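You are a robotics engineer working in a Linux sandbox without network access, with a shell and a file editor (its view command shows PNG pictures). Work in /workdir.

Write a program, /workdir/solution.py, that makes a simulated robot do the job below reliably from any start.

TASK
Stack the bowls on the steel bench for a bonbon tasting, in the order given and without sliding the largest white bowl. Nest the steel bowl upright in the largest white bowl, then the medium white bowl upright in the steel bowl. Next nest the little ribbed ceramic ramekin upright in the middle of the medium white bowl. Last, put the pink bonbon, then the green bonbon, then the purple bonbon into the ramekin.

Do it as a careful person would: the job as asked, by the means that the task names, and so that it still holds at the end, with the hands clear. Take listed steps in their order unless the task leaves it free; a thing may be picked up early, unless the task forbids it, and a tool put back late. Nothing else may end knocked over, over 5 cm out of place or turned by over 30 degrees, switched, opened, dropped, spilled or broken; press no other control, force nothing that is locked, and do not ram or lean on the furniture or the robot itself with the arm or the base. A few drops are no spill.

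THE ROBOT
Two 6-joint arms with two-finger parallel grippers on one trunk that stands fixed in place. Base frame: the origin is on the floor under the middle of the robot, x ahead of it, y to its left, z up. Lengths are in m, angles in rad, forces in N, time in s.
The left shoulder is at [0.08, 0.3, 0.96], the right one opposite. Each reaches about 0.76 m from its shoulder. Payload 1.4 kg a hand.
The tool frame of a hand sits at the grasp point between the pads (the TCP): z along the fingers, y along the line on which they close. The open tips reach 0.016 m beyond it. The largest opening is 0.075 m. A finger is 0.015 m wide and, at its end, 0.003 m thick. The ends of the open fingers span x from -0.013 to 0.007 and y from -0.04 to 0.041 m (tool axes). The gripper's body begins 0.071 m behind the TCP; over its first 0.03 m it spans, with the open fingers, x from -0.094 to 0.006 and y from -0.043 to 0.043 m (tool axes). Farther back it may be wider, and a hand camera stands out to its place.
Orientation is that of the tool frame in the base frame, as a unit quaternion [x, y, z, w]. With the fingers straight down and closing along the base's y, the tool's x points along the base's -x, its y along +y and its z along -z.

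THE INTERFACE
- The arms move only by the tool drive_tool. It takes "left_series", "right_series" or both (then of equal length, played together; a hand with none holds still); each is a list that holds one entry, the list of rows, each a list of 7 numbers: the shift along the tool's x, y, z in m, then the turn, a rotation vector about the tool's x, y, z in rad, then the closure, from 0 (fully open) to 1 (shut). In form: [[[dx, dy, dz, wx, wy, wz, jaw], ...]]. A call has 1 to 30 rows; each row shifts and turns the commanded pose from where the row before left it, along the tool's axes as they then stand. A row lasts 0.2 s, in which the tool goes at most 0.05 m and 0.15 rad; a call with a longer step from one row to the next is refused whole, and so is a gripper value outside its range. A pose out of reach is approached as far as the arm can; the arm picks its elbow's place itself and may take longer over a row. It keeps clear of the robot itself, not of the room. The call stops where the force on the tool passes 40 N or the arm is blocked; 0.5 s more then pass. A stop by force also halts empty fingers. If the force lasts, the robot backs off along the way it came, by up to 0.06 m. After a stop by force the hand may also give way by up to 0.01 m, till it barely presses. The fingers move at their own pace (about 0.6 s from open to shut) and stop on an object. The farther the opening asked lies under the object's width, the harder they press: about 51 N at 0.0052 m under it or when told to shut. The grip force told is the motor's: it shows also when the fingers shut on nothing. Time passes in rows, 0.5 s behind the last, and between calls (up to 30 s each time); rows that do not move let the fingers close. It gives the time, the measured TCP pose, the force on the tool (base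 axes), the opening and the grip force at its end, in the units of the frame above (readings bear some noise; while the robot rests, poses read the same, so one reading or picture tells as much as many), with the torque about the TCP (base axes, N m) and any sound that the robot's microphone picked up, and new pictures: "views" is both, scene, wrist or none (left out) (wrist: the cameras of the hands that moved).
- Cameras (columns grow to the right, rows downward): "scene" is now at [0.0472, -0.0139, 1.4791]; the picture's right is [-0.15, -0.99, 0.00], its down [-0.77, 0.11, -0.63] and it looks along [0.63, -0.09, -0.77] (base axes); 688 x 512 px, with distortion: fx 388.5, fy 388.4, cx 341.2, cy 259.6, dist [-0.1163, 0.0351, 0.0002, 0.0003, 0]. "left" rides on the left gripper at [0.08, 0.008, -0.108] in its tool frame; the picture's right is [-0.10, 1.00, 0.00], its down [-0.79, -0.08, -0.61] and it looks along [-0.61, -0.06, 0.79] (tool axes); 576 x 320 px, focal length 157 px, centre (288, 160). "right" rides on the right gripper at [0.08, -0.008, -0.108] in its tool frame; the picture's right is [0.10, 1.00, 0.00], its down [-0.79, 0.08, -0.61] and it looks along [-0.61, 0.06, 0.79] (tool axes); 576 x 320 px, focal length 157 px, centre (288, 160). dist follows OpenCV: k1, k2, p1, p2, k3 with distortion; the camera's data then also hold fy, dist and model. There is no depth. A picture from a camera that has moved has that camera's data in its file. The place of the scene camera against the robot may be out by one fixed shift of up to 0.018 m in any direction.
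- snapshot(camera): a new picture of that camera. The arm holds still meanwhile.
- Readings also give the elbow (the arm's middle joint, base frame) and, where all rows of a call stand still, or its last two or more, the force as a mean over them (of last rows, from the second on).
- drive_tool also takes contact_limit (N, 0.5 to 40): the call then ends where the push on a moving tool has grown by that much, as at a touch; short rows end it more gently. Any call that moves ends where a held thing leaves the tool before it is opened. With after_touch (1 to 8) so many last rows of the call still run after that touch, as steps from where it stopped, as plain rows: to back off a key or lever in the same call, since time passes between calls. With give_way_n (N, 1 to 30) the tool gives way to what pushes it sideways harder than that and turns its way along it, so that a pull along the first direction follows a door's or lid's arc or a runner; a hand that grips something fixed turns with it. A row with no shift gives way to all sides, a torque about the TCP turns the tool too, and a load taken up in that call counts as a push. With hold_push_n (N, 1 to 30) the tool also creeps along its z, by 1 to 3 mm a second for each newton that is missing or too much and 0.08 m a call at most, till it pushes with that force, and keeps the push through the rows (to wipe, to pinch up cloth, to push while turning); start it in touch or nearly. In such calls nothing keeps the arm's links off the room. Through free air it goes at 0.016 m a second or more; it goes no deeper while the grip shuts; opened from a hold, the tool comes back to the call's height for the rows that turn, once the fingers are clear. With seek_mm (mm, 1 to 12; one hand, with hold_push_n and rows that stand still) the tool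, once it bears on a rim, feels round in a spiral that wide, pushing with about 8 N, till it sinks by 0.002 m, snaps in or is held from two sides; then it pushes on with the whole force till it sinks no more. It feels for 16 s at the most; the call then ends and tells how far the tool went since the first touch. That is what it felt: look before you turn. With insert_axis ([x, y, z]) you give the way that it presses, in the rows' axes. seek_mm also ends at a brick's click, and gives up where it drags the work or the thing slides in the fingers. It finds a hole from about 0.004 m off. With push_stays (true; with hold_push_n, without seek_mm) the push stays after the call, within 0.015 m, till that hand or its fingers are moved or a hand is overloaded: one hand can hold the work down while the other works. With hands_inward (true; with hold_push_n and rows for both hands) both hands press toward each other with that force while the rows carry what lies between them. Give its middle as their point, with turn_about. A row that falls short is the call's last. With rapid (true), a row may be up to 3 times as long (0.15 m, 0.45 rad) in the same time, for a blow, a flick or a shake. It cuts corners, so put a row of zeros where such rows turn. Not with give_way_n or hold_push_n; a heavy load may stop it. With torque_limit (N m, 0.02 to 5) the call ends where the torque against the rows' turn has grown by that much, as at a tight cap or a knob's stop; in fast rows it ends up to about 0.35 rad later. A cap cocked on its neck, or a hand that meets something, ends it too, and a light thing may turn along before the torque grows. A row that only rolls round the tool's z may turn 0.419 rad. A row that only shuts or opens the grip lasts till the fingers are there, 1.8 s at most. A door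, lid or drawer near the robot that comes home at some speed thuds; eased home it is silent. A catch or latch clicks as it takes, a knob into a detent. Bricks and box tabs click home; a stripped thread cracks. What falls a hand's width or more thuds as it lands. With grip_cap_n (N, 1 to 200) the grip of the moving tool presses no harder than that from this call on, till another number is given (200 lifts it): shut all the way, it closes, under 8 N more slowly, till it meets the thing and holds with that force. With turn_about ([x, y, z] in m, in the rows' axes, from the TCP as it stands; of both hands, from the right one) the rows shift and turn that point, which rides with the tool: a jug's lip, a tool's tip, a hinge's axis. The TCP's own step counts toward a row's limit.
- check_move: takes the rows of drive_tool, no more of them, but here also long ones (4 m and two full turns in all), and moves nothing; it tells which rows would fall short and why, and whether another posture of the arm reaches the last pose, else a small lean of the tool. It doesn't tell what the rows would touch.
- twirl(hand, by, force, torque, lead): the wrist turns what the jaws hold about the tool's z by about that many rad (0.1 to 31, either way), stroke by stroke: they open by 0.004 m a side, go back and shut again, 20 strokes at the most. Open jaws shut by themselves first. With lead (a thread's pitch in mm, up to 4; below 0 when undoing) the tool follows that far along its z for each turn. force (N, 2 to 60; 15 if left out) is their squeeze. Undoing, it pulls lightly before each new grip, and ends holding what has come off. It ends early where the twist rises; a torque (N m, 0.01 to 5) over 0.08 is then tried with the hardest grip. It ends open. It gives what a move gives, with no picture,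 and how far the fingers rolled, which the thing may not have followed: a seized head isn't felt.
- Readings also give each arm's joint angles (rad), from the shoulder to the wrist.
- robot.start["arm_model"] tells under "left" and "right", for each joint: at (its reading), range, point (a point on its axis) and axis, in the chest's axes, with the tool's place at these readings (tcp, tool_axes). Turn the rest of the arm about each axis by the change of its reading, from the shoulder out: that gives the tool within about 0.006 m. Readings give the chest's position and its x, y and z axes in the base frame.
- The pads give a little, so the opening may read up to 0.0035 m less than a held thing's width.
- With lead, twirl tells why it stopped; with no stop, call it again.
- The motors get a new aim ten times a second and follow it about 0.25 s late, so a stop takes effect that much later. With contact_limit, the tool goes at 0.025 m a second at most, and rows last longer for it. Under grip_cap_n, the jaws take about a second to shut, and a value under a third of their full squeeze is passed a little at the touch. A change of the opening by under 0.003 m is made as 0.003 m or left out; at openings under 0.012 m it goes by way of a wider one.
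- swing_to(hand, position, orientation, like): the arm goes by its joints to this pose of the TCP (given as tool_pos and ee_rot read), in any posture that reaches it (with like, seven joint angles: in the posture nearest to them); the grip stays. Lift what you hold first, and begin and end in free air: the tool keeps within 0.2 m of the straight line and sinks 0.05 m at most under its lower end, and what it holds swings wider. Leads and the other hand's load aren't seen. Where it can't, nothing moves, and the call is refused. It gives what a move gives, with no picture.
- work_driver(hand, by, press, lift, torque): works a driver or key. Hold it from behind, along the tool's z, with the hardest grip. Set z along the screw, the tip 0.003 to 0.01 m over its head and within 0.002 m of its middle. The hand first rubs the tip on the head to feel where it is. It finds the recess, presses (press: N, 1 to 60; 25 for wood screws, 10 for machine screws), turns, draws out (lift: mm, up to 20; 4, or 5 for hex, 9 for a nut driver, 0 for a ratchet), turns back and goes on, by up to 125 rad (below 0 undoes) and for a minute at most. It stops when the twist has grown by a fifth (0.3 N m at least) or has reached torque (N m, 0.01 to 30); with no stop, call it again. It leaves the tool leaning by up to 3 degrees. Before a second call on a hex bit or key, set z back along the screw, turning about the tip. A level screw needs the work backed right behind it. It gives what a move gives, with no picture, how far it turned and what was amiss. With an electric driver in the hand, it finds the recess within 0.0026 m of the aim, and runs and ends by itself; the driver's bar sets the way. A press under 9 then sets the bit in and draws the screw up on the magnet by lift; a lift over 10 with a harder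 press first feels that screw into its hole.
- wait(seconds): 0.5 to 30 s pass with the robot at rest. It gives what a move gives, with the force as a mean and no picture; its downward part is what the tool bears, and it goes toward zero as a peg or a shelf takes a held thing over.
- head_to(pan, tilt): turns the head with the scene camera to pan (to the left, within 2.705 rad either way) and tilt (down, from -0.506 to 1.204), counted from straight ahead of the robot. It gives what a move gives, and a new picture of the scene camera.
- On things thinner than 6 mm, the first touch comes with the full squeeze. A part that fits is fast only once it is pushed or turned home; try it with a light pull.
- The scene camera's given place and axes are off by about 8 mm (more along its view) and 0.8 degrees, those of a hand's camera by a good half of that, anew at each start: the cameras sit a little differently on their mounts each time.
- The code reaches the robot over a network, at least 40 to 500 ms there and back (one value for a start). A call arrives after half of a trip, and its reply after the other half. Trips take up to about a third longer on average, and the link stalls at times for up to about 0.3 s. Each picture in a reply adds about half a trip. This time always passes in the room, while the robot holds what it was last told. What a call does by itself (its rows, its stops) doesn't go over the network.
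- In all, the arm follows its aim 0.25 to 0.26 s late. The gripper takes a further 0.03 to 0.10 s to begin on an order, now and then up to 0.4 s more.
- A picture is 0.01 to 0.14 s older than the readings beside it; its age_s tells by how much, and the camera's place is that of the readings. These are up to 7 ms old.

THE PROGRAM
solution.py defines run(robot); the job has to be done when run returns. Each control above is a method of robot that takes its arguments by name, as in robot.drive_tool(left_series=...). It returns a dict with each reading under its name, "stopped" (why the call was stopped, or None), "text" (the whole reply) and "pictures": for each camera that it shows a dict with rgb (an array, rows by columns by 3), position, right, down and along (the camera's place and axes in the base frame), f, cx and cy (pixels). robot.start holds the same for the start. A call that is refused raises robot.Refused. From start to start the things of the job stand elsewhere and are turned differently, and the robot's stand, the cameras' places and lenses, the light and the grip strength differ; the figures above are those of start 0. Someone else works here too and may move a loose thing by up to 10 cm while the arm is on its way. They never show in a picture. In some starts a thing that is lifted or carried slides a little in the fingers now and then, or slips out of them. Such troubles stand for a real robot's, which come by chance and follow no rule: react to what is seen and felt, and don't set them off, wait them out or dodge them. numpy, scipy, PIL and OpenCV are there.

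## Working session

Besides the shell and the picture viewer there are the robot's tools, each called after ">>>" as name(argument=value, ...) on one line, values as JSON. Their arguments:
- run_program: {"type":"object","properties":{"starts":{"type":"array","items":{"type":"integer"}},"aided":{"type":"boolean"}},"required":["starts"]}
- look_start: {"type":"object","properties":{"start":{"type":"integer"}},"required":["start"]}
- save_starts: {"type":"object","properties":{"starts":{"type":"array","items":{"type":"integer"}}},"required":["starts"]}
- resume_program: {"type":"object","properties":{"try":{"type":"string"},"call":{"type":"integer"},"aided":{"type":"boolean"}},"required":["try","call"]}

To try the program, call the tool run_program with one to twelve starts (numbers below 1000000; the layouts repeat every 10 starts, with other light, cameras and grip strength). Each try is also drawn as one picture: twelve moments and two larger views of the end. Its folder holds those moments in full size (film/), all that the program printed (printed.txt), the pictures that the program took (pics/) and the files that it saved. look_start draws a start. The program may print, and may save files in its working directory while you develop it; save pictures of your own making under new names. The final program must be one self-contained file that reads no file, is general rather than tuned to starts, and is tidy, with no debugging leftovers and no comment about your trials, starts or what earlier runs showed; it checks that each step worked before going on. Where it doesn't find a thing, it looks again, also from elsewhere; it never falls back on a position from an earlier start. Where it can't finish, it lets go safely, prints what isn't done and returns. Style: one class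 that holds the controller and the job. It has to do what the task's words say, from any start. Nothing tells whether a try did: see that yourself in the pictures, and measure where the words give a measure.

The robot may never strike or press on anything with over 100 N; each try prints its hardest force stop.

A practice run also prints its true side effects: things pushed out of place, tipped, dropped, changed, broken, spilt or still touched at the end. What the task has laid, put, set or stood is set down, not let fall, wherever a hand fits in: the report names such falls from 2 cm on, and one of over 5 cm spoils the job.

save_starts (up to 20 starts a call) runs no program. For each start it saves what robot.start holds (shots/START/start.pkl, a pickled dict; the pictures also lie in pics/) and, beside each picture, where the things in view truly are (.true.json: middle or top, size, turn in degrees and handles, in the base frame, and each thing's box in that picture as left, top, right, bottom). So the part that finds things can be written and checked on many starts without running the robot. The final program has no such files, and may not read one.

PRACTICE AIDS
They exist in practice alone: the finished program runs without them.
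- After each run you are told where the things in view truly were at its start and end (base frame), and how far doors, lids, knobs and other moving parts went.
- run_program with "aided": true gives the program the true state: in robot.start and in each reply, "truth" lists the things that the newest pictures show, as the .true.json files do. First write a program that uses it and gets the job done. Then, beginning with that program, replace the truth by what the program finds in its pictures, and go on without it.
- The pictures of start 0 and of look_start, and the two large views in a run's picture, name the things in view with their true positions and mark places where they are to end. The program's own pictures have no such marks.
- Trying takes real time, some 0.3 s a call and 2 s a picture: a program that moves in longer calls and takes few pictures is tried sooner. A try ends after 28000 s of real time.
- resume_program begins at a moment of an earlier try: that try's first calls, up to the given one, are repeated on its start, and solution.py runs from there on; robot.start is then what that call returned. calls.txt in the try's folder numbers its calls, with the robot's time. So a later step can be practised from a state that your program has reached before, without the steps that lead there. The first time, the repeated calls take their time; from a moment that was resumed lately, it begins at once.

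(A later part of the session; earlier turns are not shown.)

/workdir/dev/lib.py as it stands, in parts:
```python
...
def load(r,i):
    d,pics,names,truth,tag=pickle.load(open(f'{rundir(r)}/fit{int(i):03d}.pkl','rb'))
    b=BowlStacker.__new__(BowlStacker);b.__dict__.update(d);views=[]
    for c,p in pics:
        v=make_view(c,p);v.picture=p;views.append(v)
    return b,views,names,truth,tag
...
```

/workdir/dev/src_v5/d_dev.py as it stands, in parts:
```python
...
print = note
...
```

```bash
cd /workdir/dev; cat > mine.py <<'EOF'
import pickle,glob,sys
import numpy as np
def closings(runs):
  out=[]
  for run in runs:
    for d in sorted(glob.glob(f'/workdir/runs/{run:03d}_start*')):
        try: log=pickle.load(open(d+'/log.pkl','rb'))
        except Exception: continue
        cap={'left':200,'right':200};ask={'left':75,'right':75};o={'left':75,'right':75};F={'left':0,'right':0};t=0;ser=0;first=True
        for i,(name,kw,r) in enumerate(log):
            if 'time' not in r: continue
            if name=='drive_tool':
              for h in cap:
                if h+'_series' in kw:
                    rows=kw[h+'_series'][0];cap[h]=kw.get('grip_cap_n',cap[h]);a=(1-rows[-1][6])*75
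                    if np.abs(np.array(rows)[:,:3]).sum()>0.004: ser+=1;first=True
                    if a<ask[h]-0.1 and 12<a<32:
                        out.append(dict(run=run,s=int(d.split('start')[1]),i=i,h=h,ser=ser,first=first,cap=cap[h],step=ask[h]-a,o0=o[h],F0=F[h],ask=a,o=r[h+'_opening']*1e3,F=r[h+'_gripper_force'],stop=bool(r['stopped']),dt=r['time']-t,rows=len(rows),moving=bool(np.abs(np.array(rows)[:,:6]).sum()>0)));first=False
                    ask[h]=a
            t=r['time']
            for h in cap: o[h]=r[h+'_opening']*1e3;F[h]=r[h+'_gripper_force']
  for k,c in enumerate(out):
    same=lambda e:(e['run'],e['s'],e['ser'])==(c['run'],c['s'],c['ser']) and e['F']>0.9 and e['F']<9 and e['o']<e['ask']+1.6
    b=[e['o']+e['F']/3.5 for e in out[max(k-5,0):k] if same(e)][-2:];a=[e['o']+e['F']/3.5 for e in out[k+1:k+7] if same(e)][:2]
    c['Wb']=np.mean(b) if b else np.nan;c['Wa']=np.mean(a) if a else np.nan
    c['Wo']=c['o']+c['F']/3.5 if c['F']>0.9 else np.nan
  return out
if __name__=='__main__':
    C=closings(range(22,32));pickle.dump(C,open('closings.pkl','wb'))
    C=[c for c in C if c['cap']<=2 and c['rows']==1]
    print(len(C))
    for name,sel in [('step3',lambda c:2.5<c['step']<3.6),('step<2.5',lambda c:c['step']<=2.5),('step6',lambda c:5.9<c['step']<6.1),('step9',lambda c:8.9<c['step']<9.1),('other<10',lambda c:3.6<c['step']<10 and abs(c['step']-6)>.1 and abs(c['step']-9)>.1),('>10',lambda c:c['step']>10)]:
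        S=[c for c in C if sel(c)]
        free=np.array([c['o']-c['ask'] for c in S if c['F']<0.5 and not c['stop']])
        print(name,len(S),'free',len(free),np.histogram(free,np.arange(-3.25,3.3,.5))[0])
        for lo,hi in (-3,-1),(-1,0),(0,.5),(.5,1),(1,1.5),(1.5,2),(2,3),(3,9):
            T=[c for c in S if lo<=c['Wb']-c['ask']<hi]
            if T: print(f'   depth {lo}..{hi}: n {len(T)} stop {sum(c["stop"] for c in T)} F>6 {sum(c["F"]>6 for c in T)} drop {sum(c["stop"] and not (c["Wo"]>c["Wb"]-2) for c in T)}',' aim',np.histogram([c['o']-c['F']/5-c['ask'] for c in T],np.arange(-3.25,3.3,.5))[0])
EOF
python3 mine.py
```

```text
2268
step3 190 free 122 [ 0  0  3 12 31 32 29 12  2  0  0  1  0]
   depth -3..-1: n 48 stop 0 F>6 0 drop 0  aim [ 0  0  0  9 16 10  6  7  0  0  0  0  0]
   depth -1..0: n 12 stop 0 F>6 0 drop 0  aim [0 0 4 1 2 4 1 0 0 0 0 0 0]
   depth 0..0.5: n 12 stop 0 F>6 0 drop 0  aim [0 3 2 1 1 2 1 1 1 0 0 0 0]
   depth 0.5..1: n 10 stop 0 F>6 2 drop 0  aim [0 2 0 5 1 0 1 1 0 0 0 0 0]
   depth 1..1.5: n 14 stop 3 F>6 1 drop 0  aim [0 0 1 3 2 4 1 1 0 1 0 0 0]
   depth 1.5..2: n 5 stop 1 F>6 0 drop 1  aim [0 0 0 0 0 0 2 3 0 0 0 0 0]
   depth 2..3: n 4 stop 0 F>6 0 drop 0  aim [0 0 0 0 0 0 2 0 0 0 1 1 0]
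step<2.5 0 free 0 [0 0 0 0 0 0 0 0 0 0 0 0 0]
step6 1692 free 747 [  0   1   0  57 109 182 237 159   2   0   0   0   0]
   depth -3..-1: n 238 stop 0 F>6 0 drop 0  aim [ 0  0  0 34 55 61 62 25  0  0  0  0  1]
   depth -1..0: n 187 stop 0 F>6 0 drop 0  aim [ 0  0  0 23 38 54 54 18  0  0  0  0  0]
   depth 0..0.5: n 106 stop 1 F>6 2 drop 0  aim [ 0  4  0 12 20 29 30 11  0  0  0  0  0]
   depth 0.5..1: n 149 stop 10 F>6 4 drop 0  aim [ 1  2  0 15 31 37 45 15  0  0  0  0  0]
   depth 1..1.5: n 172 stop 9 F>6 1 drop 0  aim [ 0  0  0 15 43 38 58 17  1  0  0  0  0]
   depth 1.5..2: n 118 stop 9 F>6 6 drop 1  aim [ 0  0  1  7 18 27 41 22  0  1  1  0  0]
   depth 2..3: n 52 stop 1 F>6 1 drop 1  aim [ 0  1  0  0 10 14 18  8  0  1  0  0  0]
   depth 3..9: n 16 stop 1 F>6 1 drop 1  aim [0 0 0 1 5 8 0 0 0 0 2 0 0]
step9 259 free 59 [ 0  0  0  2  1 13 24 19  0  0  0  0  0]
   depth -3..-1: n 7 stop 0 F>6 0 drop 0  aim [0 0 0 0 0 2 4 1 0 0 0 0 0]
   depth -1..0: n 34 stop 0 F>6 0 drop 0  aim [ 0  0  0  3  0 10 13  8  0  0  0  0  0]
   depth 0..0.5: n 19 stop 0 F>6 1 drop 0  aim [0 1 1 1 0 3 9 4 0 0 0 0 0]
   depth 0.5..1: n 32 stop 3 F>6 1 drop 0  aim [ 0  1  0  3  2  8 14  3  0  0  0  0  0]
   depth 1..1.5: n 43 stop 2 F>6 0 drop 0  aim [ 0  1  0  4  5 19 11  3  0  0  0  0  0]
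   depth 1.5..2: n 30 stop 0 F>6 1 drop 0  aim [ 0  1  0  0  2  6 16  5  0  0  0  0  0]
   depth 2..3: n 9 stop 1 F>6 0 drop 0  aim [0 0 0 0 2 2 2 3 0 0 0 0 0]
   depth 3..9: n 2 stop 0 F>6 0 drop 0  aim [0 0 0 0 1 1 0 0 0 0 0 0 0]
other<10 0 free 0 [0 0 0 0 0 0 0 0 0 0 0 0 0]
>10 127 free 105 [ 0  0  6  6  8 23 36 25  1  0  0  0  0]
```

```bash
cd /workdir/dev; for s in 21 23 29 13; do echo "== $s"; grep -h "^CL" ../runs/031_start$s/dev.txt | awk '{printf "%s %s [%s] %s>%s W%s t%s\n",$4,$5,$10,$6,$7,$8,$9}' | sort -s -k1,1 | awk '{printf "%s%s", ($1!=p?"\n"$1": ":""), $2" "$3" "$4" "$6" | "; p=$1}' | sed 's#\[\([0-9.]*\)/[0-9.]*\]#[\1]#g; s#>[0-9./]*##g'; echo; done
```

```text
== 21

Cg: 27.3 [33.1] 28.1/0.0 t2.4 | 23.5 [29.9] 24.1/1.4 t2.0 | 19.6 [25.8] 19.4/4.3 t2.0 | 18.8 [24.9] 19.1/6.8 t1.8 | 19.6 [25.8] 20.0/1.6 t1.9 | 
Cs: 23.6 [29.6] 24.1/1.6 t0.8 | 19.8 [25.5] 19.4/5.0 t1.1 | 19.8 [25.8] 20.0/1.9 t1.0 | 19.9 [26.1] 20.3/2.5 t1.0 | 19.8 [25.5] 20.0/2.9! t1.7 | 
U0: 19.3 [25.2] 18.6/8.3! t0.9 | 19.3 [25.2] 18.6/9.4! t1.0 | 20.0 [25.8] 20.3/2.0 t0.9 | 19.6 [25.8] 18.6/8.1 t1.2 | 15.6 [22.0] 15.9/0.0 t1.0 | 14.8 [20.6] 14.8/0.2 t1.0 | 
Ue: 25.2 [31.3] 25.2/0.0 t1.0 | 22.5 [28.1] 23.2/4.8 t1.0 | 21.4 [27.8] 21.7/0.1 t1.0 | 19.6 [25.5] 20.0/2.6 t1.0 | 19.8 [25.8] 20.3/1.9 t1.0 | 19.2 [25.5] 20.0/2.2 t1.0 | 18.9 [24.9] 19.4/4.1 t1.2 | 19.4 [25.2] 19.7/3.0 t1.0 | 18.8 [25.2] 19.7/0.0 t1.8 | 18.2 [23.8] 17.7/0.1 t1.2 | 16.5 [22.6] 18.6/0.1 t1.8 | 
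UeL: 19.2 [33.6] 18.6/8.0 t1.3 | 19.6 [33.9] 21.7/0.0 t1.9 | 19.8 [33.6] 20.0/3.5 t1.0 | 19.3 [33.6] 18.6/7.9 t1.4 | 16.4 [30.7] 15.7/9.1 t1.3 | 14.6 [28.4] 14.5/1.4 t1.2 | 
Uf: 20.2 [25.8] 20.0/2.1 t1.5 | 19.7 [26.1] 20.3/1.0 t1.4 | 19.3 [24.9] 19.4/4.2 t1.6 | 19.4 [25.8] 18.6/8.1 t1.7 | 16.9 [22.9] 17.1/1.6 t1.4 | 14.4 [20.0] 14.2/2.8 t1.4 | 
Um: 28.2 [33.9] 28.1/0.8 t1.0 | 27.9 [34.2] 28.1/0.0 t1.7 | 26.4 [32.2] 26.1/0.1 t0.9 | 19.3 [25.8] 18.6/8.7 t1.2 | 18.8 [24.6] 19.4/4.5 t1.0 | 19.5 [26.1] 18.8/7.2 t0.8 | 18.9 [24.6] 19.4/4.5 t0.9 | 16.7 [22.3] 16.8/2.2! t1.1 | 
Us: 24.3 [30.2] 24.4/1.5 t1.0 | 23.2 [29.3] 22.6/7.3! t1.4 | 23.6 [29.6] 22.6/7.8 t1.2 | 22.8 [29.0] 22.3/1.9! t1.0 | 21.9 [27.8] 21.7/0.0 t1.0 | 19.8 [26.1] 18.8/7.2 t0.9 | 19.2 [24.9] 19.4/4.2 t0.8 | 19.3 [25.5] 18.6/9.5! t1.4 | 19.2 [24.9] 19.7/2.8 t1.0 | 19.1 [25.5] 18.6/8.2! t1.0 | 19.6 [25.2] 19.7/2.3 t0.8 | 19.7 [25.5] 20.0/2.6 t1.0 | 19.6 [25.8] 18.8/7.7 t0.8 | 16.5 [22.0] 16.5/3.3! t1.1 | 16.0 [21.7] 16.5/4.5 t1.0 | 15.8 [21.7] 15.9/0.0! t1.5 | 14.7 [20.3] 14.5/1.7 t0.8 | 
== 23

Cg: 27.9 [34.0] 27.6/4.1 t2.0 | 27.1 [33.2] 27.2/0.0 t1.8 | 26.6 [32.4] 26.4/0.1 t2.0 | 22.1 [28.4] 22.4/0.0 t2.0 | 20.2 [26.4] 22.4/0.3 t2.5 | 22.2 [28.0] 22.4/6.4 t1.9 | 17.3 [23.6] 18.0/1.5 t1.8 | 15.2 [21.6] 15.2/2.9 t2.0 | 
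Cs: 27.6 [33.6] 28.0/1.4 t1.1 | 17.0 [23.2] 17.2/0.0 t1.0 | 14.4 [26.8] 26.8/1.8 t0.8 | 21.2 [27.2] 20.8/1.5 t1.0 | 15.5 [22.0] 16.0/0.0 t1.0 | 
U0: 27.7 [33.6] 28.0/2.2 t1.0 | 14.0 [20.4] 14.4/0.1 t1.0 | 21.3 [27.2] 22.0/12.9 t0.8 | 22.7 [29.2] 22.0/7.9 t1.2 | 22.6 [28.4] 23.2/2.9 t1.0 | 17.4 [23.2] 16.8/9.2! t1.1 | 15.4 [21.2] 15.6/1.5 t1.0 | 14.4 [20.4] 12.4/37.0! t1.1 | 
Ue: 27.8 [34.0] 29.6/0.0 t1.9 | 26.9 [32.8] 26.8/7.6 t1.2 | 27.0 [33.6] 28.4/0.1 t1.7 | 23.2 [29.2] 23.2/0.0 t1.2 | 19.0 [25.2] 19.2/0.0 t1.0 | 18.5 [24.4] 18.4/0.0 t1.2 | 16.7 [22.4] 16.4/0.1 t1.2 | 22.2 [28.0] 22.8/4.6 t1.3 | 20.5 [26.4] 20.8/0.8 t1.2 | 17.5 [23.6] 19.6/0.1 t1.9 | 17.1 [22.8] 17.6/2.8 t1.2 | 17.4 [23.6] 19.6/0.1 t1.9 | 15.4 [21.6] 17.6/0.1 t1.7 | 
UeL: 27.6 [41.2] 28.0/3.2 t1.2 | 25.6 [39.2] 25.2/0.2 t1.2 | 24.9 [39.2] 24.4/0.0 t1.2 | 20.5 [34.8] 20.8/1.1 t5.8 | 17.0 [30.8] 17.2/3.7 t1.2 | 15.5 [29.6] 15.6/0.8 t1.2 | 14.9 [29.2] 14.4/9.1 t1.5 | 14.9 [29.2] 15.2/0.1 t1.3 | 
Uf: 27.5 [33.6] 28.0/2.8 t1.7 | 27.0 [33.2] 27.6/3.4 t1.4 | 21.1 [27.2] 21.2/0.2 t1.4 | 20.3 [26.8] 21.2/11.6 t1.7 | 23.0 [29.2] 25.2/0.1 t1.6 | 22.5 [28.8] 23.2/0.0 t1.8 | 17.5 [23.6] 17.6/1.8 t1.4 | 
Um: 23.0 [29.2] 23.2/0.2 t1.0 | 16.0 [22.4] 16.4/0.0 t1.0 | 21.9 [28.4] 22.4/0.1 t0.8 | 19.4 [26.0] 19.6/0.1! t1.6 | 17.2 [23.6] 16.8/8.7 t1.2 | 16.5 [22.4] 14.0/35.8! t1.2 | 
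Us: 28.0 [34.0] 28.4/1.9 t1.0 | 26.9 [32.8] 27.6/4.2 t1.0 | 27.0 [32.8] 27.6/4.0 t1.0 | 15.1 [21.2] 15.2/0.1 t1.0 | 22.2 [28.0] 22.8/3.4 t1.0 | 22.7 [28.8] 23.2/2.8 t0.8 | 22.9 [29.2] 22.0/7.3! t1.0 | 19.0 [25.6] 19.6/0.0 t1.4 | 18.6 [24.4] 18.4/0.0 t1.1 | 14.3 [20.0] 14.4/1.1 t1.2 | 
== 29

Cg: 27.7 [33.0] 29.0/0.0 t1.9 | 23.7 [29.5] 24.0/3.0 t2.0 | 18.5 [25.0] 18.2/1.3 t2.2 | 15.4 [21.7] 16.0/1.6 t2.0 | 15.1 [21.3] 15.8/2.1 t2.1 | 14.4 [20.3] 13.8/2.2 t1.9 | 
Cs: 17.7 [23.8] 17.5/4.0 t0.9 | 15.1 [20.8] 15.0/5.9 t1.1 | 
U0: 26.5 [32.0] 26.0/0.2 t1.1 | 23.7 [30.0] 24.0/0.1! t1.8 | 20.1 [26.2] 16.0/29.7! t1.6 | 17.5 [23.2] 17.7/3.0 t1.2 | 15.2 [21.0] 15.5/3.3 t1.1 | 15.1 [20.8] 15.5/2.7 t1.2 | 15.0 [21.0] 15.5/3.0 t1.2 | 15.6 [21.3] 15.8/1.7! t1.3 | 15.1 [20.5] 15.2/3.2 t1.1 | 14.6 [20.8] 14.7/0.0 t1.1 | 
Ue: 25.3 [31.0] 25.0/0.4 t1.4 | 21.0 [27.0] 21.3/0.8 t1.1 | 19.9 [26.0] 20.0/0.1 t1.1 | 17.6 [23.8] 19.8/0.0 t2.0 | 16.0 [22.5] 16.5/0.1 t6.0 | 14.9 [20.8] 15.5/2.8 t1.3 | 15.0 [21.5] 14.5/8.4 t1.7 | 15.5 [21.5] 14.7/8.2 t1.4 | 15.4 [21.3] 15.8/2.6 t1.4 | 14.9 [20.5] 15.2/4.5 t1.4 | 15.7 [21.3] 15.8/2.5 t1.3 | 15.5 [21.0] 15.5/2.5 t1.4 | 14.6 [20.8] 15.5/2.9 t1.3 | 
UeL: 23.5 [38.0] 24.0/0.1 t1.4 | 17.1 [31.5] 18.2/0.0 t2.0 | 15.3 [29.5] 14.5/8.0 t1.4 | 14.9 [28.5] 15.2/4.0 t1.4 | 15.0 [29.0] 15.5/2.5 t1.4 | 15.2 [29.5] 16.3/0.0 t2.1 | 
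Uf: 24.4 [30.0] 24.5/1.5 t1.8 | 16.4 [22.2] 16.5/0.1 t1.7 | 15.3 [21.5] 15.8/1.3 t1.5 | 14.8 [20.5] 15.2/3.8 t1.8 | 14.7 [21.3] 15.5/2.4 t1.5 | 
Um: 21.6 [28.0] 22.0/0.0 t0.9 | 18.8 [25.0] 19.0/0.0 t1.1 | 17.4 [23.5] 16.8/8.4! t1.2 | 15.7 [21.7] 16.0/1.0 t1.2 | 14.8 [20.5] 15.2/4.0 t1.0 | 
Us: 27.0 [33.0] 27.0/0.0 t1.1 | 22.4 [28.0] 22.0/0.0 t1.0 | 17.0 [22.7] 17.5/3.6 t1.0 | 17.5 [23.8] 16.8/7.6 t1.3 | 17.4 [23.8] 16.8/7.8 t0.9 | 15.6 [21.5] 16.0/1.1 t1.1 | 15.5 [22.0] 14.7/8.0 t1.4 | 15.8 [21.7] 16.0/1.4 t1.2 | 14.5 [20.3] 15.2/4.2 t1.1 | 15.5 [21.7] 15.8/0.2 t1.4 | 14.2 [19.8] 14.3/1.8 t0.9 | 
== 13

Cg: 25.2 [31.2] 27.5/0.1 t2.5 | 23.4 [29.7] 23.2/2.9 t2.0 | 21.5 [27.5] 20.8/1.7 t2.0 | 20.4 [26.2] 20.8/1.9 t1.9 | 14.3 [20.0] 14.7/3.4 t1.8 | 14.4 [19.5] 16.0/0.1 t2.3 | 
Cs: 27.8 [33.8] 27.5/4.2 t1.0 | 21.3 [26.7] 21.0/0.8 t1.0 | 17.2 [23.5] 17.0/2.0 t1.0 | 16.8 [23.0] 17.3/1.8 t0.9 | 
U0: 19.3 [25.3] 19.2/0.1 t0.9 | 16.5 [22.0] 16.8/2.5 t0.9 | 
Ue: 27.4 [33.5] 26.7/6.9 t1.4 | 20.0 [26.0] 19.2/8.5! t0.9 | 17.7 [23.2] 17.5/0.5 t1.0 | 16.3 [22.7] 17.5/0.1 t1.8 | 14.4 [20.0] 14.7/3.3 t1.1 | 14.3 [20.5] 14.5/0.0 t1.0 | 
UeL: 27.9 [42.0] 28.3/2.1 t1.0 | 26.3 [40.3] 26.2/0.1 t1.2 | 25.8 [40.3] 26.2/0.0 t1.2 | 23.0 [36.7] 23.2/3.0 t1.2 | 23.4 [37.2] 24.5/0.1 t1.3 | 15.7 [29.5] 15.5/0.2 t1.1 | 
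Uf: 27.6 [33.3] 27.8/2.9 t1.5 | 27.4 [33.8] 26.7/6.8 t1.8 | 23.5 [29.3] 23.8/1.9 t1.5 | 22.4 [28.5] 22.5/0.1 t1.6 | 19.8 [25.7] 19.2/7.7 t1.5 | 19.9 [26.2] 20.5/1.5 t1.4 | 20.1 [26.5] 22.2/0.0 t2.3 | 19.4 [25.3] 20.3/0.1 t1.7 | 
Um: 27.7 [33.8] 27.2/0.1 t1.7 | 14.2 [20.8] 11.5/34.5! t1.1 | 
Us: 27.4 [33.8] 26.7/6.6! t1.0 | 27.4 [33.8] 26.7/7.0! t1.0 | 23.8 [29.5] 23.8/1.4! t1.0 | 23.2 [29.3] 22.2/7.4! t1.0 | 18.2 [24.3] 18.2/0.1 t0.8 | 14.7 [20.5] 15.0/2.2 t0.9 | 14.9 [20.8] 15.0/1.9! t1.1 | 14.0 [20.5] 14.5/0.1 t0.9 | 14.9 [21.0] 15.0/0.0 t0.8 | 
```

```bash
cd /workdir/dev; ls; cat build.sh; wc -l src/*.py; cat src/a_head.py
```

```text
an1.py
an2.py
bl.py
build.sh
capscan.py
carry.py
chk.py
cl.py
cl2.py
closings.pkl
col.py
crop.py
crop2.py
crop3.py
crop4.py
decoy.py
e1.py
e11.py
e12.py
e13.py
e14.py
e15.py
ed.py
fing.py
fric.py
ga.py
gf.py
gf2.py
grips.py
held.py
hf.py
inhand.py
k.py
kin.py
lib.py
look.py
mine.py
ov.py
prof.py
prof2.py
prof3.py
prof4.py
res4.pkl
rim.py
rp.py
rp1.py
show.py
slog.py
src
src_v1
src_v2
src_v3
src_v4
src_v5
study.py
summ.py
t_plan.py
t_survey.py
vis.py
#!/bin/bash
cd /workdir/dev
if [ "$1" = clean ]; then cat src/a_head.py src/b_see.py src/c_act.py > ../solution.py; else cat src/a_head.py src/b_see.py src/c_act.py src/d_dev.py > ../solution.py; fi
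python -m py_compile ../solution.py && wc -l ../solution.py; rm -rf ../__pycache__
   434 src/a_head.py
   418 src/b_see.py
   530 src/c_act.py
    87 src/d_dev.py
    69 src/x_exp.py
    47 src/x_exp2.py
    62 src/x_exp3.py
    53 src/x_exp4.py
    57 src/x_exp5.py
    59 src/x_exp6.py
    52 src/x_exp7.py
    62 src/x_exp8.py
  1930 total
"""Nests a steel bowl, a white bowl and a ramekin in a large bowl, then lays three bonbons in the ramekin.

One Kalman filter holds the places of the things together with the errors of the arms and cameras; each look fits the
things' outlines to the pictures. Grips are planned on a height map of the bench, and the soft joints are servoed to
their aims with their friction and load allowed for.
"""
from collections import Counter
from functools import partial
from types import SimpleNamespace

import cv2
import numpy as np
from scipy.ndimage import maximum_filter, maximum_filter1d
from scipy.spatial.transform import Rotation

X, Y, Z = np.eye(3)
ZERO = np.zeros(3)
MM = 0.001
BENCH = 0.9
MAP_SIZE = np.array([1200, 2200])
SIDE = {'left': 1, 'right': -1}
OTHER = {'left': 'right', 'right': 'left'}
TRIES = 12
AIMS = 0, 0.002, -0.002, 0, 0.0035, -0.0035  # how far the aim at a bonbon is moved ahead after each miss
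CLIMB = 1.5  # how steeply a load rises ahead of what is in its way
DETOUR = 4  # the cost of passing a thing on to the other hand
MARGINS = 0.003, 0.007  # the least and the wished gap between the hand and the things
BOWL_REACH, BONBON_REACH = 0.77, 0.72  # how far from an arm's base these things can stand and still be taken

# The arm: link lengths, the TCP in the last joint's axes, and for each joint the range used, its dead band and how far
# it gives per N m. Near full stretch, STRETCH is a change of the joints that hardly moves the hand.
UPPER_ARM, FOREARM, WRIST, ELBOW_OFFSET = 0.264, 0.2523, 0.074, 0.24
TCP = np.array([0.044, 0, 0.1663])
LIMITS = np.array([[-2.4, 2.4], [-1.45, 1.98], [0.61, 2.95], [-1.46, 1.46], [0.12, 3.02], [-1.98, 1.98]])
DEAD_BAND = np.array([3, 12, 5, 4, 3.5, 2]) * 0.001
SOFTNESS = np.array([0.0125, 0.0125, 0.0125, 0.067, 0.067, 0.067])
STRETCH = np.array([0, 1, -2, 1, 0, 0])
MOST_BIAS = 0.06

# The hand, in tool axes: the lowest corner of a slanted finger and the edges that the hand's camera sees of one finger.
WIDEST, RELEASE = 0.075, 0.005
PAD_STIFFNESS = 3500
CORNER = np.array([0.005, 0, 0.0135])
FINGER_EDGES = (
    np.array([(6, 1.4, 10.3), (6.3, 6.1, -15.2), (5.8, 15.5, -36.1), (6.6, 21.2, -52.2)]) * MM,
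    np.array([(-10.6, 0, 12.3), (-27.8, 0, -12.3), (-46.7, 0, -41.5)]) * MM,
)


def shape(profile, wall=0, floor=0, pinch=29, bite=0, play=0, hue=None, narrowest=0, aim=0, lean=90):
    """A round thing, given in mm and degrees: its outer (radius, height) from the top down and the width at which the
    fingers take it. Of a bowl also its wall and floor, how deep it is taken and how far off the middle it may be
    nested. Of a bonbon its range of hues, the narrowest good grip, how far before its middle the fingers come down,
    and the lean beyond which they meet too little of its low flanks."""
    profile = np.array(profile) * MM
    gapes, weight = ((0.046, 0.037), 0.1) if hue else ((0.032, 0.018), 2.0)
    return SimpleNamespace(profile=profile, radius=profile[:, 0].max(), height=profile[0, 1], foot=profile[-1, 0],
                           wall=wall * MM, floor=floor * MM, pinch=pinch * MM, bite=bite * MM, play=play * MM, hue=hue,
                           narrowest=narrowest * MM, aim=aim * MM, lean=np.radians(lean), gapes=gapes, weight=weight)


LARGE, STEEL, MEDIUM, RAMEKIN = BOWLS = 'large white bowl', 'steel bowl', 'medium white bowl', 'ramekin'
PINK, GREEN, PURPLE = BONBONS = 'pink bonbon', 'green bonbon', 'purple bonbon'
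SHAPES = {
    LARGE: shape([(99.6, 86), (95.3, 64.5), (89.5, 43), (84.6, 30.1), (73.5, 17.2), (60.7, 6.9), (52, 0)],
                 wall=3, floor=7),
    STEEL: shape([(85, 75), (80.4, 57), (75.8, 38), (71.6, 26.6), (62.2, 15.2), (46.2, 6.1), (42, 0)],
                 wall=2, floor=6.5, pinch=4.5, bite=14, play=4.5),
    MEDIUM: shape([(74.8, 71.5), (71.9, 53.2), (67.5, 35.5), (63.6, 24.8), (54.6, 14.2), (40, 5.7), (37, 0)],
                  wall=3, floor=7.5, pinch=5, bite=13, play=3.5),
    RAMEKIN: shape([(45, 46), (44, 20), (43, 0)], wall=4, floor=8, pinch=8, bite=13, play=2.5),
    PINK: shape([(14, 15), (14.5, 14), (14.5, 0)], hue=(327, 371), narrowest=21.5, aim=1),
    GREEN: shape([(0.5, 24), (15.2, 6), (15.2, 0)], hue=(68, 132), narrowest=25.5, aim=4.5, lean=44),
    PURPLE: shape([(0.1, 19), (4.7, 18), (8.4, 15.6), (12.4, 10), (14.1, 5), (14.6, 0)],
                  hue=(260, 314), narrowest=25.5, aim=3, lean=30),
}
STRAY_HUE = 24, 56
STEPS = {STEEL: LARGE, MEDIUM: STEEL, RAMEKIN: MEDIUM, PINK: RAMEKIN, GREEN: RAMEKIN, PURPLE: RAMEKIN}


# Geometry. Poses are 4 x 4 matrices; these functions also take stacks of them.

def unit(v):
    return v / np.maximum(np.linalg.norm(v, axis=-1, keepdims=True), 1e-12)


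def rigid(turn=ZERO, shift=ZERO):
    """The pose with this rotation vector and this origin."""
    turn, shift = np.broadcast_arrays(np.asarray(turn, float), np.asarray(shift, float))
    pose = np.zeros(turn.shape[:-1] + (4, 4))
    pose[..., :3, :3] = Rotation.from_rotvec(turn.reshape(-1, 3).copy()).as_matrix().reshape(turn.shape + (3,))
    pose[..., :3, 3] = shift
    pose[..., 3, 3] = 1
    return pose


def along(axis, amount):
    return np.multiply.outer(amount, axis)


def from_axes(x, y, z, origin):
    pose = np.eye(4)
    pose[:3] = np.array([x, y, z, origin], float).T
    pose[:3, :3] = Rotation.from_matrix(pose[:3, :3]).as_matrix()
    return pose


def inverse(pose):
    result = np.swapaxes(pose, -1, -2).copy()
    result[..., :3, 3] = -(result[..., :3, :3] @ pose[..., :3, 3:])[..., 0]
    result[..., 3, :3] = 0
    return result


def apply(pose, points):
    return points @ np.swapaxes(pose[..., :3, :3], -1, -2) + pose[..., None, :3, 3]


def turned(pose, turn, pivot):
    """The pose after a turn about a point, both in base axes."""
    return rigid(turn, pivot) @ rigid(shift=-pivot) @ pose


def raised(pose, height):
    return rigid(shift=along(Z, height)) @ pose


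def backed_off(pose, distance):
    """A hand's pose after drawing up and back within the plane between its fingers."""
    return pose @ rigid(shift=distance * unit(unit(pose[2, :3] * [1, 0, 1]) - 0.4 * Z))


def difference(a, b):
    """The turn and the shift that lead from pose a to pose b, in a's axes."""
    step = inverse(a) @ b
    return Rotation.from_matrix(step[:3, :3]).as_rotvec(), step[:3, 3]


def between(a, b, step=0.025):
    """Poses along the straight way from a to b, without a."""
    turn, shift = difference(a, b)
    count = int(max(np.linalg.norm(shift) / step, np.linalg.norm(turn) / 0.14)) + 1
    part = np.arange(1, count + 1) / count
    return a @ rigid(along(turn, part), along(shift, part))


def ring(radius, height, angles):
    radius, height, angles = np.broadcast_arrays(radius, height, angles)
    return np.stack([radius * np.cos(angles), radius * np.sin(angles), height], -1)


def circle(count):
    return np.arange(count) * 2 * np.pi / count


def derivative(function, point):
    """A function's value and its slope along each of the point's entries."""
    values = function(point + np.vstack([np.zeros(len(point)), 1e-5 * np.eye(len(point))]))
    return values[0], np.moveaxis(values[1:] - values[0], 0, -1) / 1e-5


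def cell(points):
    """The row and the column of the height map over these points."""
    index = np.clip(np.rint(points[..., :2] / MM).astype(int) + [0, MAP_SIZE[1] // 2], 0, MAP_SIZE - 1)
    return index[..., 0], index[..., 1]


def clearing_rise(poses, points, relief):
    """How far each pose has to be raised for these points to clear the height map."""
    parts = (apply(part, points) for part in np.array_split(poses, len(poses) // 1000 + 1))
    return np.concatenate([(relief[cell(part)] - part[..., 2]).max(-1) for part in parts])


# The arm and the hand.

def arm_base(hand):
    return np.array([0.06, 0.3 * SIDE[hand], 0.96])


def span(hand, points):
    return np.linalg.norm(points[..., :2] - arm_base(hand)[:2], axis=-1)


def within_reach(points, reach):
    return (np.minimum(span('left', points), span('right', points)) < reach) & (points[..., 0] > 0.4)


def outward(hand, point):
    """The level direction from an arm's base to a point."""
    return unit((point - arm_base(hand)) * [1, 1, 0])


def heading(hand, point):
    return np.arctan2(*outward(hand, point)[1::-1])


def arm_frames(hand, q):
    """The frames of shoulder, elbow, wrist, last joint and TCP at these joint angles."""
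    side = SIDE[hand]
    yaw, lift, bend, pitch, swivel, roll = np.moveaxis(q, -1, 0)
    shoulder = rigid(along(Z, -side * yaw), arm_base(hand)) @ rigid(along(Y, lift), 0.02 * X)
    elbow = shoulder @ rigid(along(Y, bend - ELBOW_OFFSET), UPPER_ARM * Z)
    wrist = elbow @ rigid(along(Y, pitch + ELBOW_OFFSET), FOREARM * Z)
    last = wrist @ rigid(along(X, side * (np.pi / 2 - swivel)), WRIST * Z) @ rigid(along(Z, -side * roll))
    return shoulder, elbow, wrist, last, last @ rigid(shift=TCP)


def arm_joints(hand, pose):
    """The joint angles for a TCP pose; out of reach, the elbow's angle comes out below its range."""
    side, axes = SIDE[hand], pose[..., :3, :3]
    last = pose[..., :3, 3] - axes @ TCP - arm_base(hand)
    yaw = np.arctan2(last[..., 1], last[..., 0])
    cos, sin = np.cos(yaw)[..., None], np.sin(yaw)[..., None]
    ahead = cos * axes[..., 0, :] + sin * axes[..., 1, :]
    across = cos * axes[..., 1, :] - sin * axes[..., 0, :]
    lean = (np.arctan2(ahead[..., 2], axes[..., 2, 2]) + 1) % (2 * np.pi) - 1
    out = np.hypot(last[..., 0], last[..., 1]) - WRIST * np.sin(lean) - 0.02
    up = last[..., 2] - WRIST * np.cos(lean)
    stretch = (out ** 2 + up ** 2 - UPPER_ARM ** 2 - FOREARM ** 2) / (2 * UPPER_ARM * FOREARM)
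    bend = np.where(stretch > 1, 1 - stretch, np.arccos(np.clip(stretch, -1, 1)))
    lift = np.arctan2(out, up) - np.arctan2(FOREARM * np.sin(bend), UPPER_ARM + FOREARM * np.cos(bend))
    swivel = np.pi / 2 + side * np.arcsin(np.clip(across[..., 2], -1, 1))
    roll = -side * np.arctan2(across[..., 0], across[..., 1])
    return np.stack([-side * yaw, lift, bend + ELBOW_OFFSET, lean - lift - bend - ELBOW_OFFSET, swivel, roll], -1)


def pointing(position, yaw, pitch):
    """A TCP pose whose fingers lean out from straight down by pitch, toward this yaw, and close level."""
    return rigid(yaw * Z, position) @ rigid((np.pi - pitch) * Y)


def parking_pose(hand):
    return pointing([0.25, 0.55 * SIDE[hand], 1.1], SIDE[hand] * np.pi / 4, np.pi / 6)


def finger_points(opening):
    """Points on the faces of both fingers, closest together near the tips."""
    z = np.array([16, 12, 8, 4, 0, -4, -8, -12, -16, -21, -26, -31, -36, -42, -48, -55, -62, -71]) * MM
    thickness = np.interp(-z, np.array([-16, 15, 36, 52]) * MM, np.array([2.5, 6, 15.5, 21]) * MM)
    under = np.minimum(0.007, CORNER.sum() - z)
    upper = -np.interp(-z, np.array([-16, 10, 22, 34, 42, 50]) * MM, np.array([8, 27, 42, 60, 75, 94]) * MM)
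    faces = (0, 0), (0, 0.5), (0, 1), (0.2, 1), (0.45, 1), (0.7, 1), (1, 1), (1, 0), (0.5, 0)
    one = np.vstack([np.c_[under + a * (upper - under), opening / 2 + b * thickness, z] for a, b in faces])
    return np.vstack([one, one * [1, -1, 1]])


def camera_stalk(hand):
    """Points along the stalk of a hand's camera; the last is the middle of the camera's body."""
    return np.linspace([-0.015, 0, -0.125], [0.087, 0.009 * SIDE[hand], -0.117], 11)


def hand_points(hand, opening):
    """Points on the fingers, around the underside of the gripper's body and around its camera."""
    body = [(x, y, z) for x in (0.01, -0.04) for y in np.linspace(-0.05, 0.05, 7) for z in (-0.07, -0.087, -0.104)]
    stalk = camera_stalk(hand)[:, None] + ring(0.01, [0.008, -0.008] * 2, circle(4))
    ball = np.vstack([ring(np.cos(a), np.sin(a), circle(8)) for a in np.linspace(-1.2, 1.2, 5)])
    return np.vstack([finger_points(opening), body, camera_stalk(hand)[-1] + 0.023 * ball, stalk.reshape(-1, 3)])


# The things.

def skin(thing):
    """Points on a thing's outside."""
    radii, heights = thing.profile[::-1].T
    return np.vstack([ring(np.interp(height, heights, radii), height, circle(16 if thing.hue else 36))
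                      for height in np.linspace(0, thing.height, 7)])


def grips_on(thing):
    """The hand's poses, in the thing's axes, for taking a bowl by the side of its rim or a bonbon by its flanks, and
    their costs."""
    if thing.hue:
        down, corner, senses = -Z, 0.003 * Z - thing.aim * Y, (1,)
    else:
        (radius, height), (lower_radius, lower_height) = thing.profile[:2]
        down, senses = unit(np.array([lower_radius - radius, 0, lower_height - height])), (1, -1)
        corner = np.array([radius - thing.wall / 2, 0, height]) + thing.bite * down
    poses, costs = [], []
    for pitch in np.radians(np.arange(24 if thing.hue else 28, 65, 4)):
        cos, sin = np.cos(pitch), np.sin(pitch)
        overhang = thing.bite * sin / cos - min(thing.bite * cos / sin, 0.015 * cos)
        for sense in senses:
            x, z = sin * down - cos * sense * Y, cos * down + sin * sense * Y
            poses.append(from_axes(x, np.cross(z, x), z, corner + 0.4 * overhang * sense * Y) @ rigid(shift=-CORNER))
            costs.append((max(pitch - thing.lean, 0) / 0.09) ** 2)
    return np.array(poses), np.array(costs)


def outline(thing, eye, step):
    """Points and tangents of a thing's silhouette and a bowl's rim as seen from the eye, all in the thing's axes."""
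    profile, facing = thing.profile, np.arctan2(eye[1], eye[0])
    slope = np.diff(profile[:, 0]) / np.diff(profile[:, 1])
    grazing = np.arccos(np.clip((profile[:-1, 0] + slope * (eye[2] - profile[:-1, 1])) / np.hypot(*eye[:2]), -1, 1))
    curves = []
    if thing.wall:
        from_above = eye[2] > thing.height + 0.004
        angles = np.linspace(-1, 1, 61) * (np.pi if from_above else grazing[0])
        inner_edge = np.clip(2 * np.cos(angles) + 0.5, 0, 1) * from_above
        curves.append(ring(thing.radius - thing.wall * inner_edge, thing.height, facing + angles))
    corners = np.array([(angle, *profile[i + end]) for i, angle in enumerate(grazing) for end in (0, 1)])
    grazed = np.flatnonzero(np.sin(corners[:, 0]) > 1e-6)
    if len(grazed):
        corners = corners[max(grazed[0] - 1, 0):grazed[-1] + 2]
        place = np.linspace(0, len(corners) - 1, 8 * len(corners))
        angle, radius, height = (np.interp(place, np.arange(len(corners)), column) for column in corners.T)
        curves += [ring(radius, height, facing + sense * angle) for sense in (1, -1)]
    points, tangents = sample(curves, step)
    clear_of_shadow = points[:, 2] > 0.11 * thing.height
    return points[clear_of_shadow], tangents[clear_of_shadow]


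def sample(curves, step):
    """Evenly spaced points on some polylines, and the tangents there."""
    points, tangents = [np.zeros((0, 3))], [np.zeros((0, 3))]
    for curve in curves:
        length = np.r_[0, np.cumsum(np.linalg.norm(np.diff(curve, axis=0), axis=1))]
        place = np.arange(step / 2, length[-1], step)
        behind, here, ahead = (np.stack([np.interp(place + shift, length, column) for column in curve.T], -1)
                               for shift in (-MM, 0, MM))
        points.append(here)
        tangents.append(unit(ahead - behind))
    return np.vstack(points), np.vstack(tangents)


def behind_wall(thing, points, eye):
    """Which points a bowl hides from the eye, all in the bowl's axes."""
    sight = unit(eye - points)
    nearest = -((points - Z * thing.height / 2) * sight).sum(1)
    reach = np.maximum(nearest[:, None] + np.linspace(-1.15, 1.15, 40) * thing.radius, 0)
    ray = points[:, None] + np.minimum(reach, np.linalg.norm(eye - points, axis=1)[:, None])[..., None] * sight[:, None]
    wall = np.interp(ray[..., 2], thing.profile[::-1, 1], thing.profile[::-1, 0], left=0)
    inside = np.hypot(ray[..., 0], ray[..., 1]) < wall
    below_rim = ray[:, 1:, 2] + ray[:, :-1, 2] < 2 * thing.height + 0.002
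    return ((inside[:, 1:] != inside[:, :-1]) & below_rim).any(1)


def top_heights(thing, margin):
    """The height of a thing's upper surface at each mm from its axis, widened by the margin."""
    radius, (outer, height) = np.arange(0, thing.radius + margin + 2 * MM, MM), thing.profile.T
    if thing.hue:
        top = np.interp(radius, outer[:-1], height[:-1])
    else:
        top = np.maximum(np.interp(radius, outer[::-1] - thing.wall, height[::-1]), thing.floor)
    top[radius > thing.radius] = -1
    return maximum_filter1d(top, 2 * round(margin / MM) + 1)


# The pictures.

def make_view(camera, picture):
    """A picture with its lens, its gradients, its hues and the distance to the nearest edge of each direction."""
    rgb = picture['rgb'].astype(np.float32)
    soft = cv2.GaussianBlur(16 * np.sqrt(rgb + 8), (0, 0), 0.8)
    dx, dy = cv2.Sobel(soft, -1, 1, 0) / 8, cv2.Sobel(soft, -1, 0, 1) / 8
    xx, yy, xy = (dx * dx).mean(-1), (dy * dy).mean(-1), (dx * dy).mean(-1)
    strength, normal = np.sqrt(xx + yy), np.arctan2(2 * xy, xx - yy) / 2
    grain = max(np.percentile(strength, 30), 0.25)
    edges = cv2.Canny(*((40 * strength * part(normal)).astype(np.int16) for part in (np.cos, np.sin)),
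                      80 * grain, 160 * grain, L2gradient=True) > 0
    distance = [cv2.distanceTransform((~edges | (np.abs(np.sin(normal - angle)) > 0.34)).astype(np.uint8),
                                      cv2.DIST_L2, 3) for angle in circle(12) / 2]
    grey = rgb.mean(-1)
    light = (grey >= np.percentile(grey, 50)) & (rgb.max(-1) < 250)
    white = np.median(rgb[light] / grey[light][:, None], axis=0) if light.any() else np.ones(3, np.float32)
    hsv = cv2.cvtColor(cv2.GaussianBlur(rgb, (0, 0), 0.7) / white / 255, cv2.COLOR_RGB2HSV)
    patches = {name: blobs(hsv, *SHAPES[name].hue) for name in BONBONS}
    patches[PINK] = [blob for blob in patches[PINK] if blob.saturation < 0.5]
    return SimpleNamespace(
        camera=camera, size=np.array(rgb.shape[1::-1]), dx=dx, dy=dy, grain=grain, distance=np.array(distance),
        hsv=hsv, blobs=patches,
        focal=np.array([picture['f'], picture.get('fy', picture['f'])]),
        centre=np.array([picture['cx'], picture['cy']]), dist=np.array(picture.get('dist', np.zeros(5)), float))


def camera_pose(picture):
    return from_axes(picture['right'], picture['down'], picture['along'], picture['position'])


def to_pixels(view, points):
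    flat = points[..., :2] / np.maximum(points[..., 2:], MM)
    square = np.minimum(flat[..., :1] ** 2 + flat[..., 1:] ** 2, 3)
    return flat * (1 + view.dist[0] * square + view.dist[1] * square ** 2) * view.focal + view.centre


def to_ray(view, pixel):
    flat = cv2.undistortPoints(((pixel - view.centre) / view.focal).reshape(1, 1, 2), np.eye(3), view.dist)
    return np.r_[flat.ravel(), 1]


def edge_distance(view, pixels, normals):
    """How far each pixel lies from an edge with about this normal."""
    direction = np.rint(np.arctan2(normals[..., 1], normals[..., 0]) * 12 / np.pi).astype(int) % 12
    index = np.clip(np.rint(pixels).astype(int), 0, view.size - 1)
    return view.distance[direction, index[..., 1], index[..., 0]]


def nearest_edges(view, pixels, normals, reach):
    """For each pixel the offset along its normal to the best edge within reach, and that edge's clarity (0 to 1)."""
    offsets = np.arange(-reach, reach + 0.1, 0.5)
    line = (pixels[:, None] + offsets[:, None] * normals[:, None]).astype(np.float32)
    dx, dy = (cv2.remap(image, line[..., 0], line[..., 1], cv2.INTER_CUBIC) for image in (view.dx, view.dy))
    nx, ny = normals.T[:, :, None, None]
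    across, lengthwise = (np.sqrt((part ** 2).mean(-1)) for part in (dx * nx + dy * ny, dx * ny - dy * nx))
    before, here, after = across[:, :-2], across[:, 1:-1], across[:, 2:]
    clarity = np.maximum(across - 1.5 * lengthwise - view.grain, 0)[:, 1:-1] * (here >= np.maximum(before, after))
    best = np.arange(len(pixels)), np.argmax(np.sqrt(clarity) * np.exp(-(offsets[1:-1] / reach) ** 2 * 2), axis=1)
    fine = 0.25 * (before - after)[best] / np.minimum((before + after - 2 * here)[best], -1e-6)
    return offsets[1:-1][best[1]] + np.clip(fine, -0.5, 0.5), clarity[best] / (clarity[best] + 3 * view.grain)


def patch(pixels):
    """The middle and the area of the hull of some pixels."""
    moments = cv2.moments(cv2.convexHull(pixels.astype(np.float32)))
    if moments['m00'] < 1:
        return pixels.mean(0), 1.0
    return np.array([moments['m10'], moments['m01']]) / moments['m00'], moments['m00']


def blobs(hsv, low, high):
    """The patches with hues in this range, less their pale reflections, each with its middle, area and saturation."""
    hues, saturation, value = np.moveaxis(hsv, -1, 0)
    mask = ((hues - low) % 360 < high - low) & (saturation > 0.19) & (saturation * value > 0.018)
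    mask = cv2.morphologyEx(mask.astype(np.uint8), cv2.MORPH_OPEN, np.ones((3, 3), np.uint8))
    count, labels, boxes, _ = cv2.connectedComponentsWithStats(mask)
    found = []
    for label in range(1, count):
        left, top, width, height, size = boxes[label]
        if size >= 12:
            box = np.s_[top:top + height, left:left + width]
            own = labels[box] == label
            typical = np.median(saturation[box][own])
            middle, area = patch(np.argwhere(own & (saturation[box] > 0.78 * typical))[:, ::-1] + [left, top])
            found.append(SimpleNamespace(middle=middle, area=area + 2 * area ** 0.5, saturation=typical))
    return found
```

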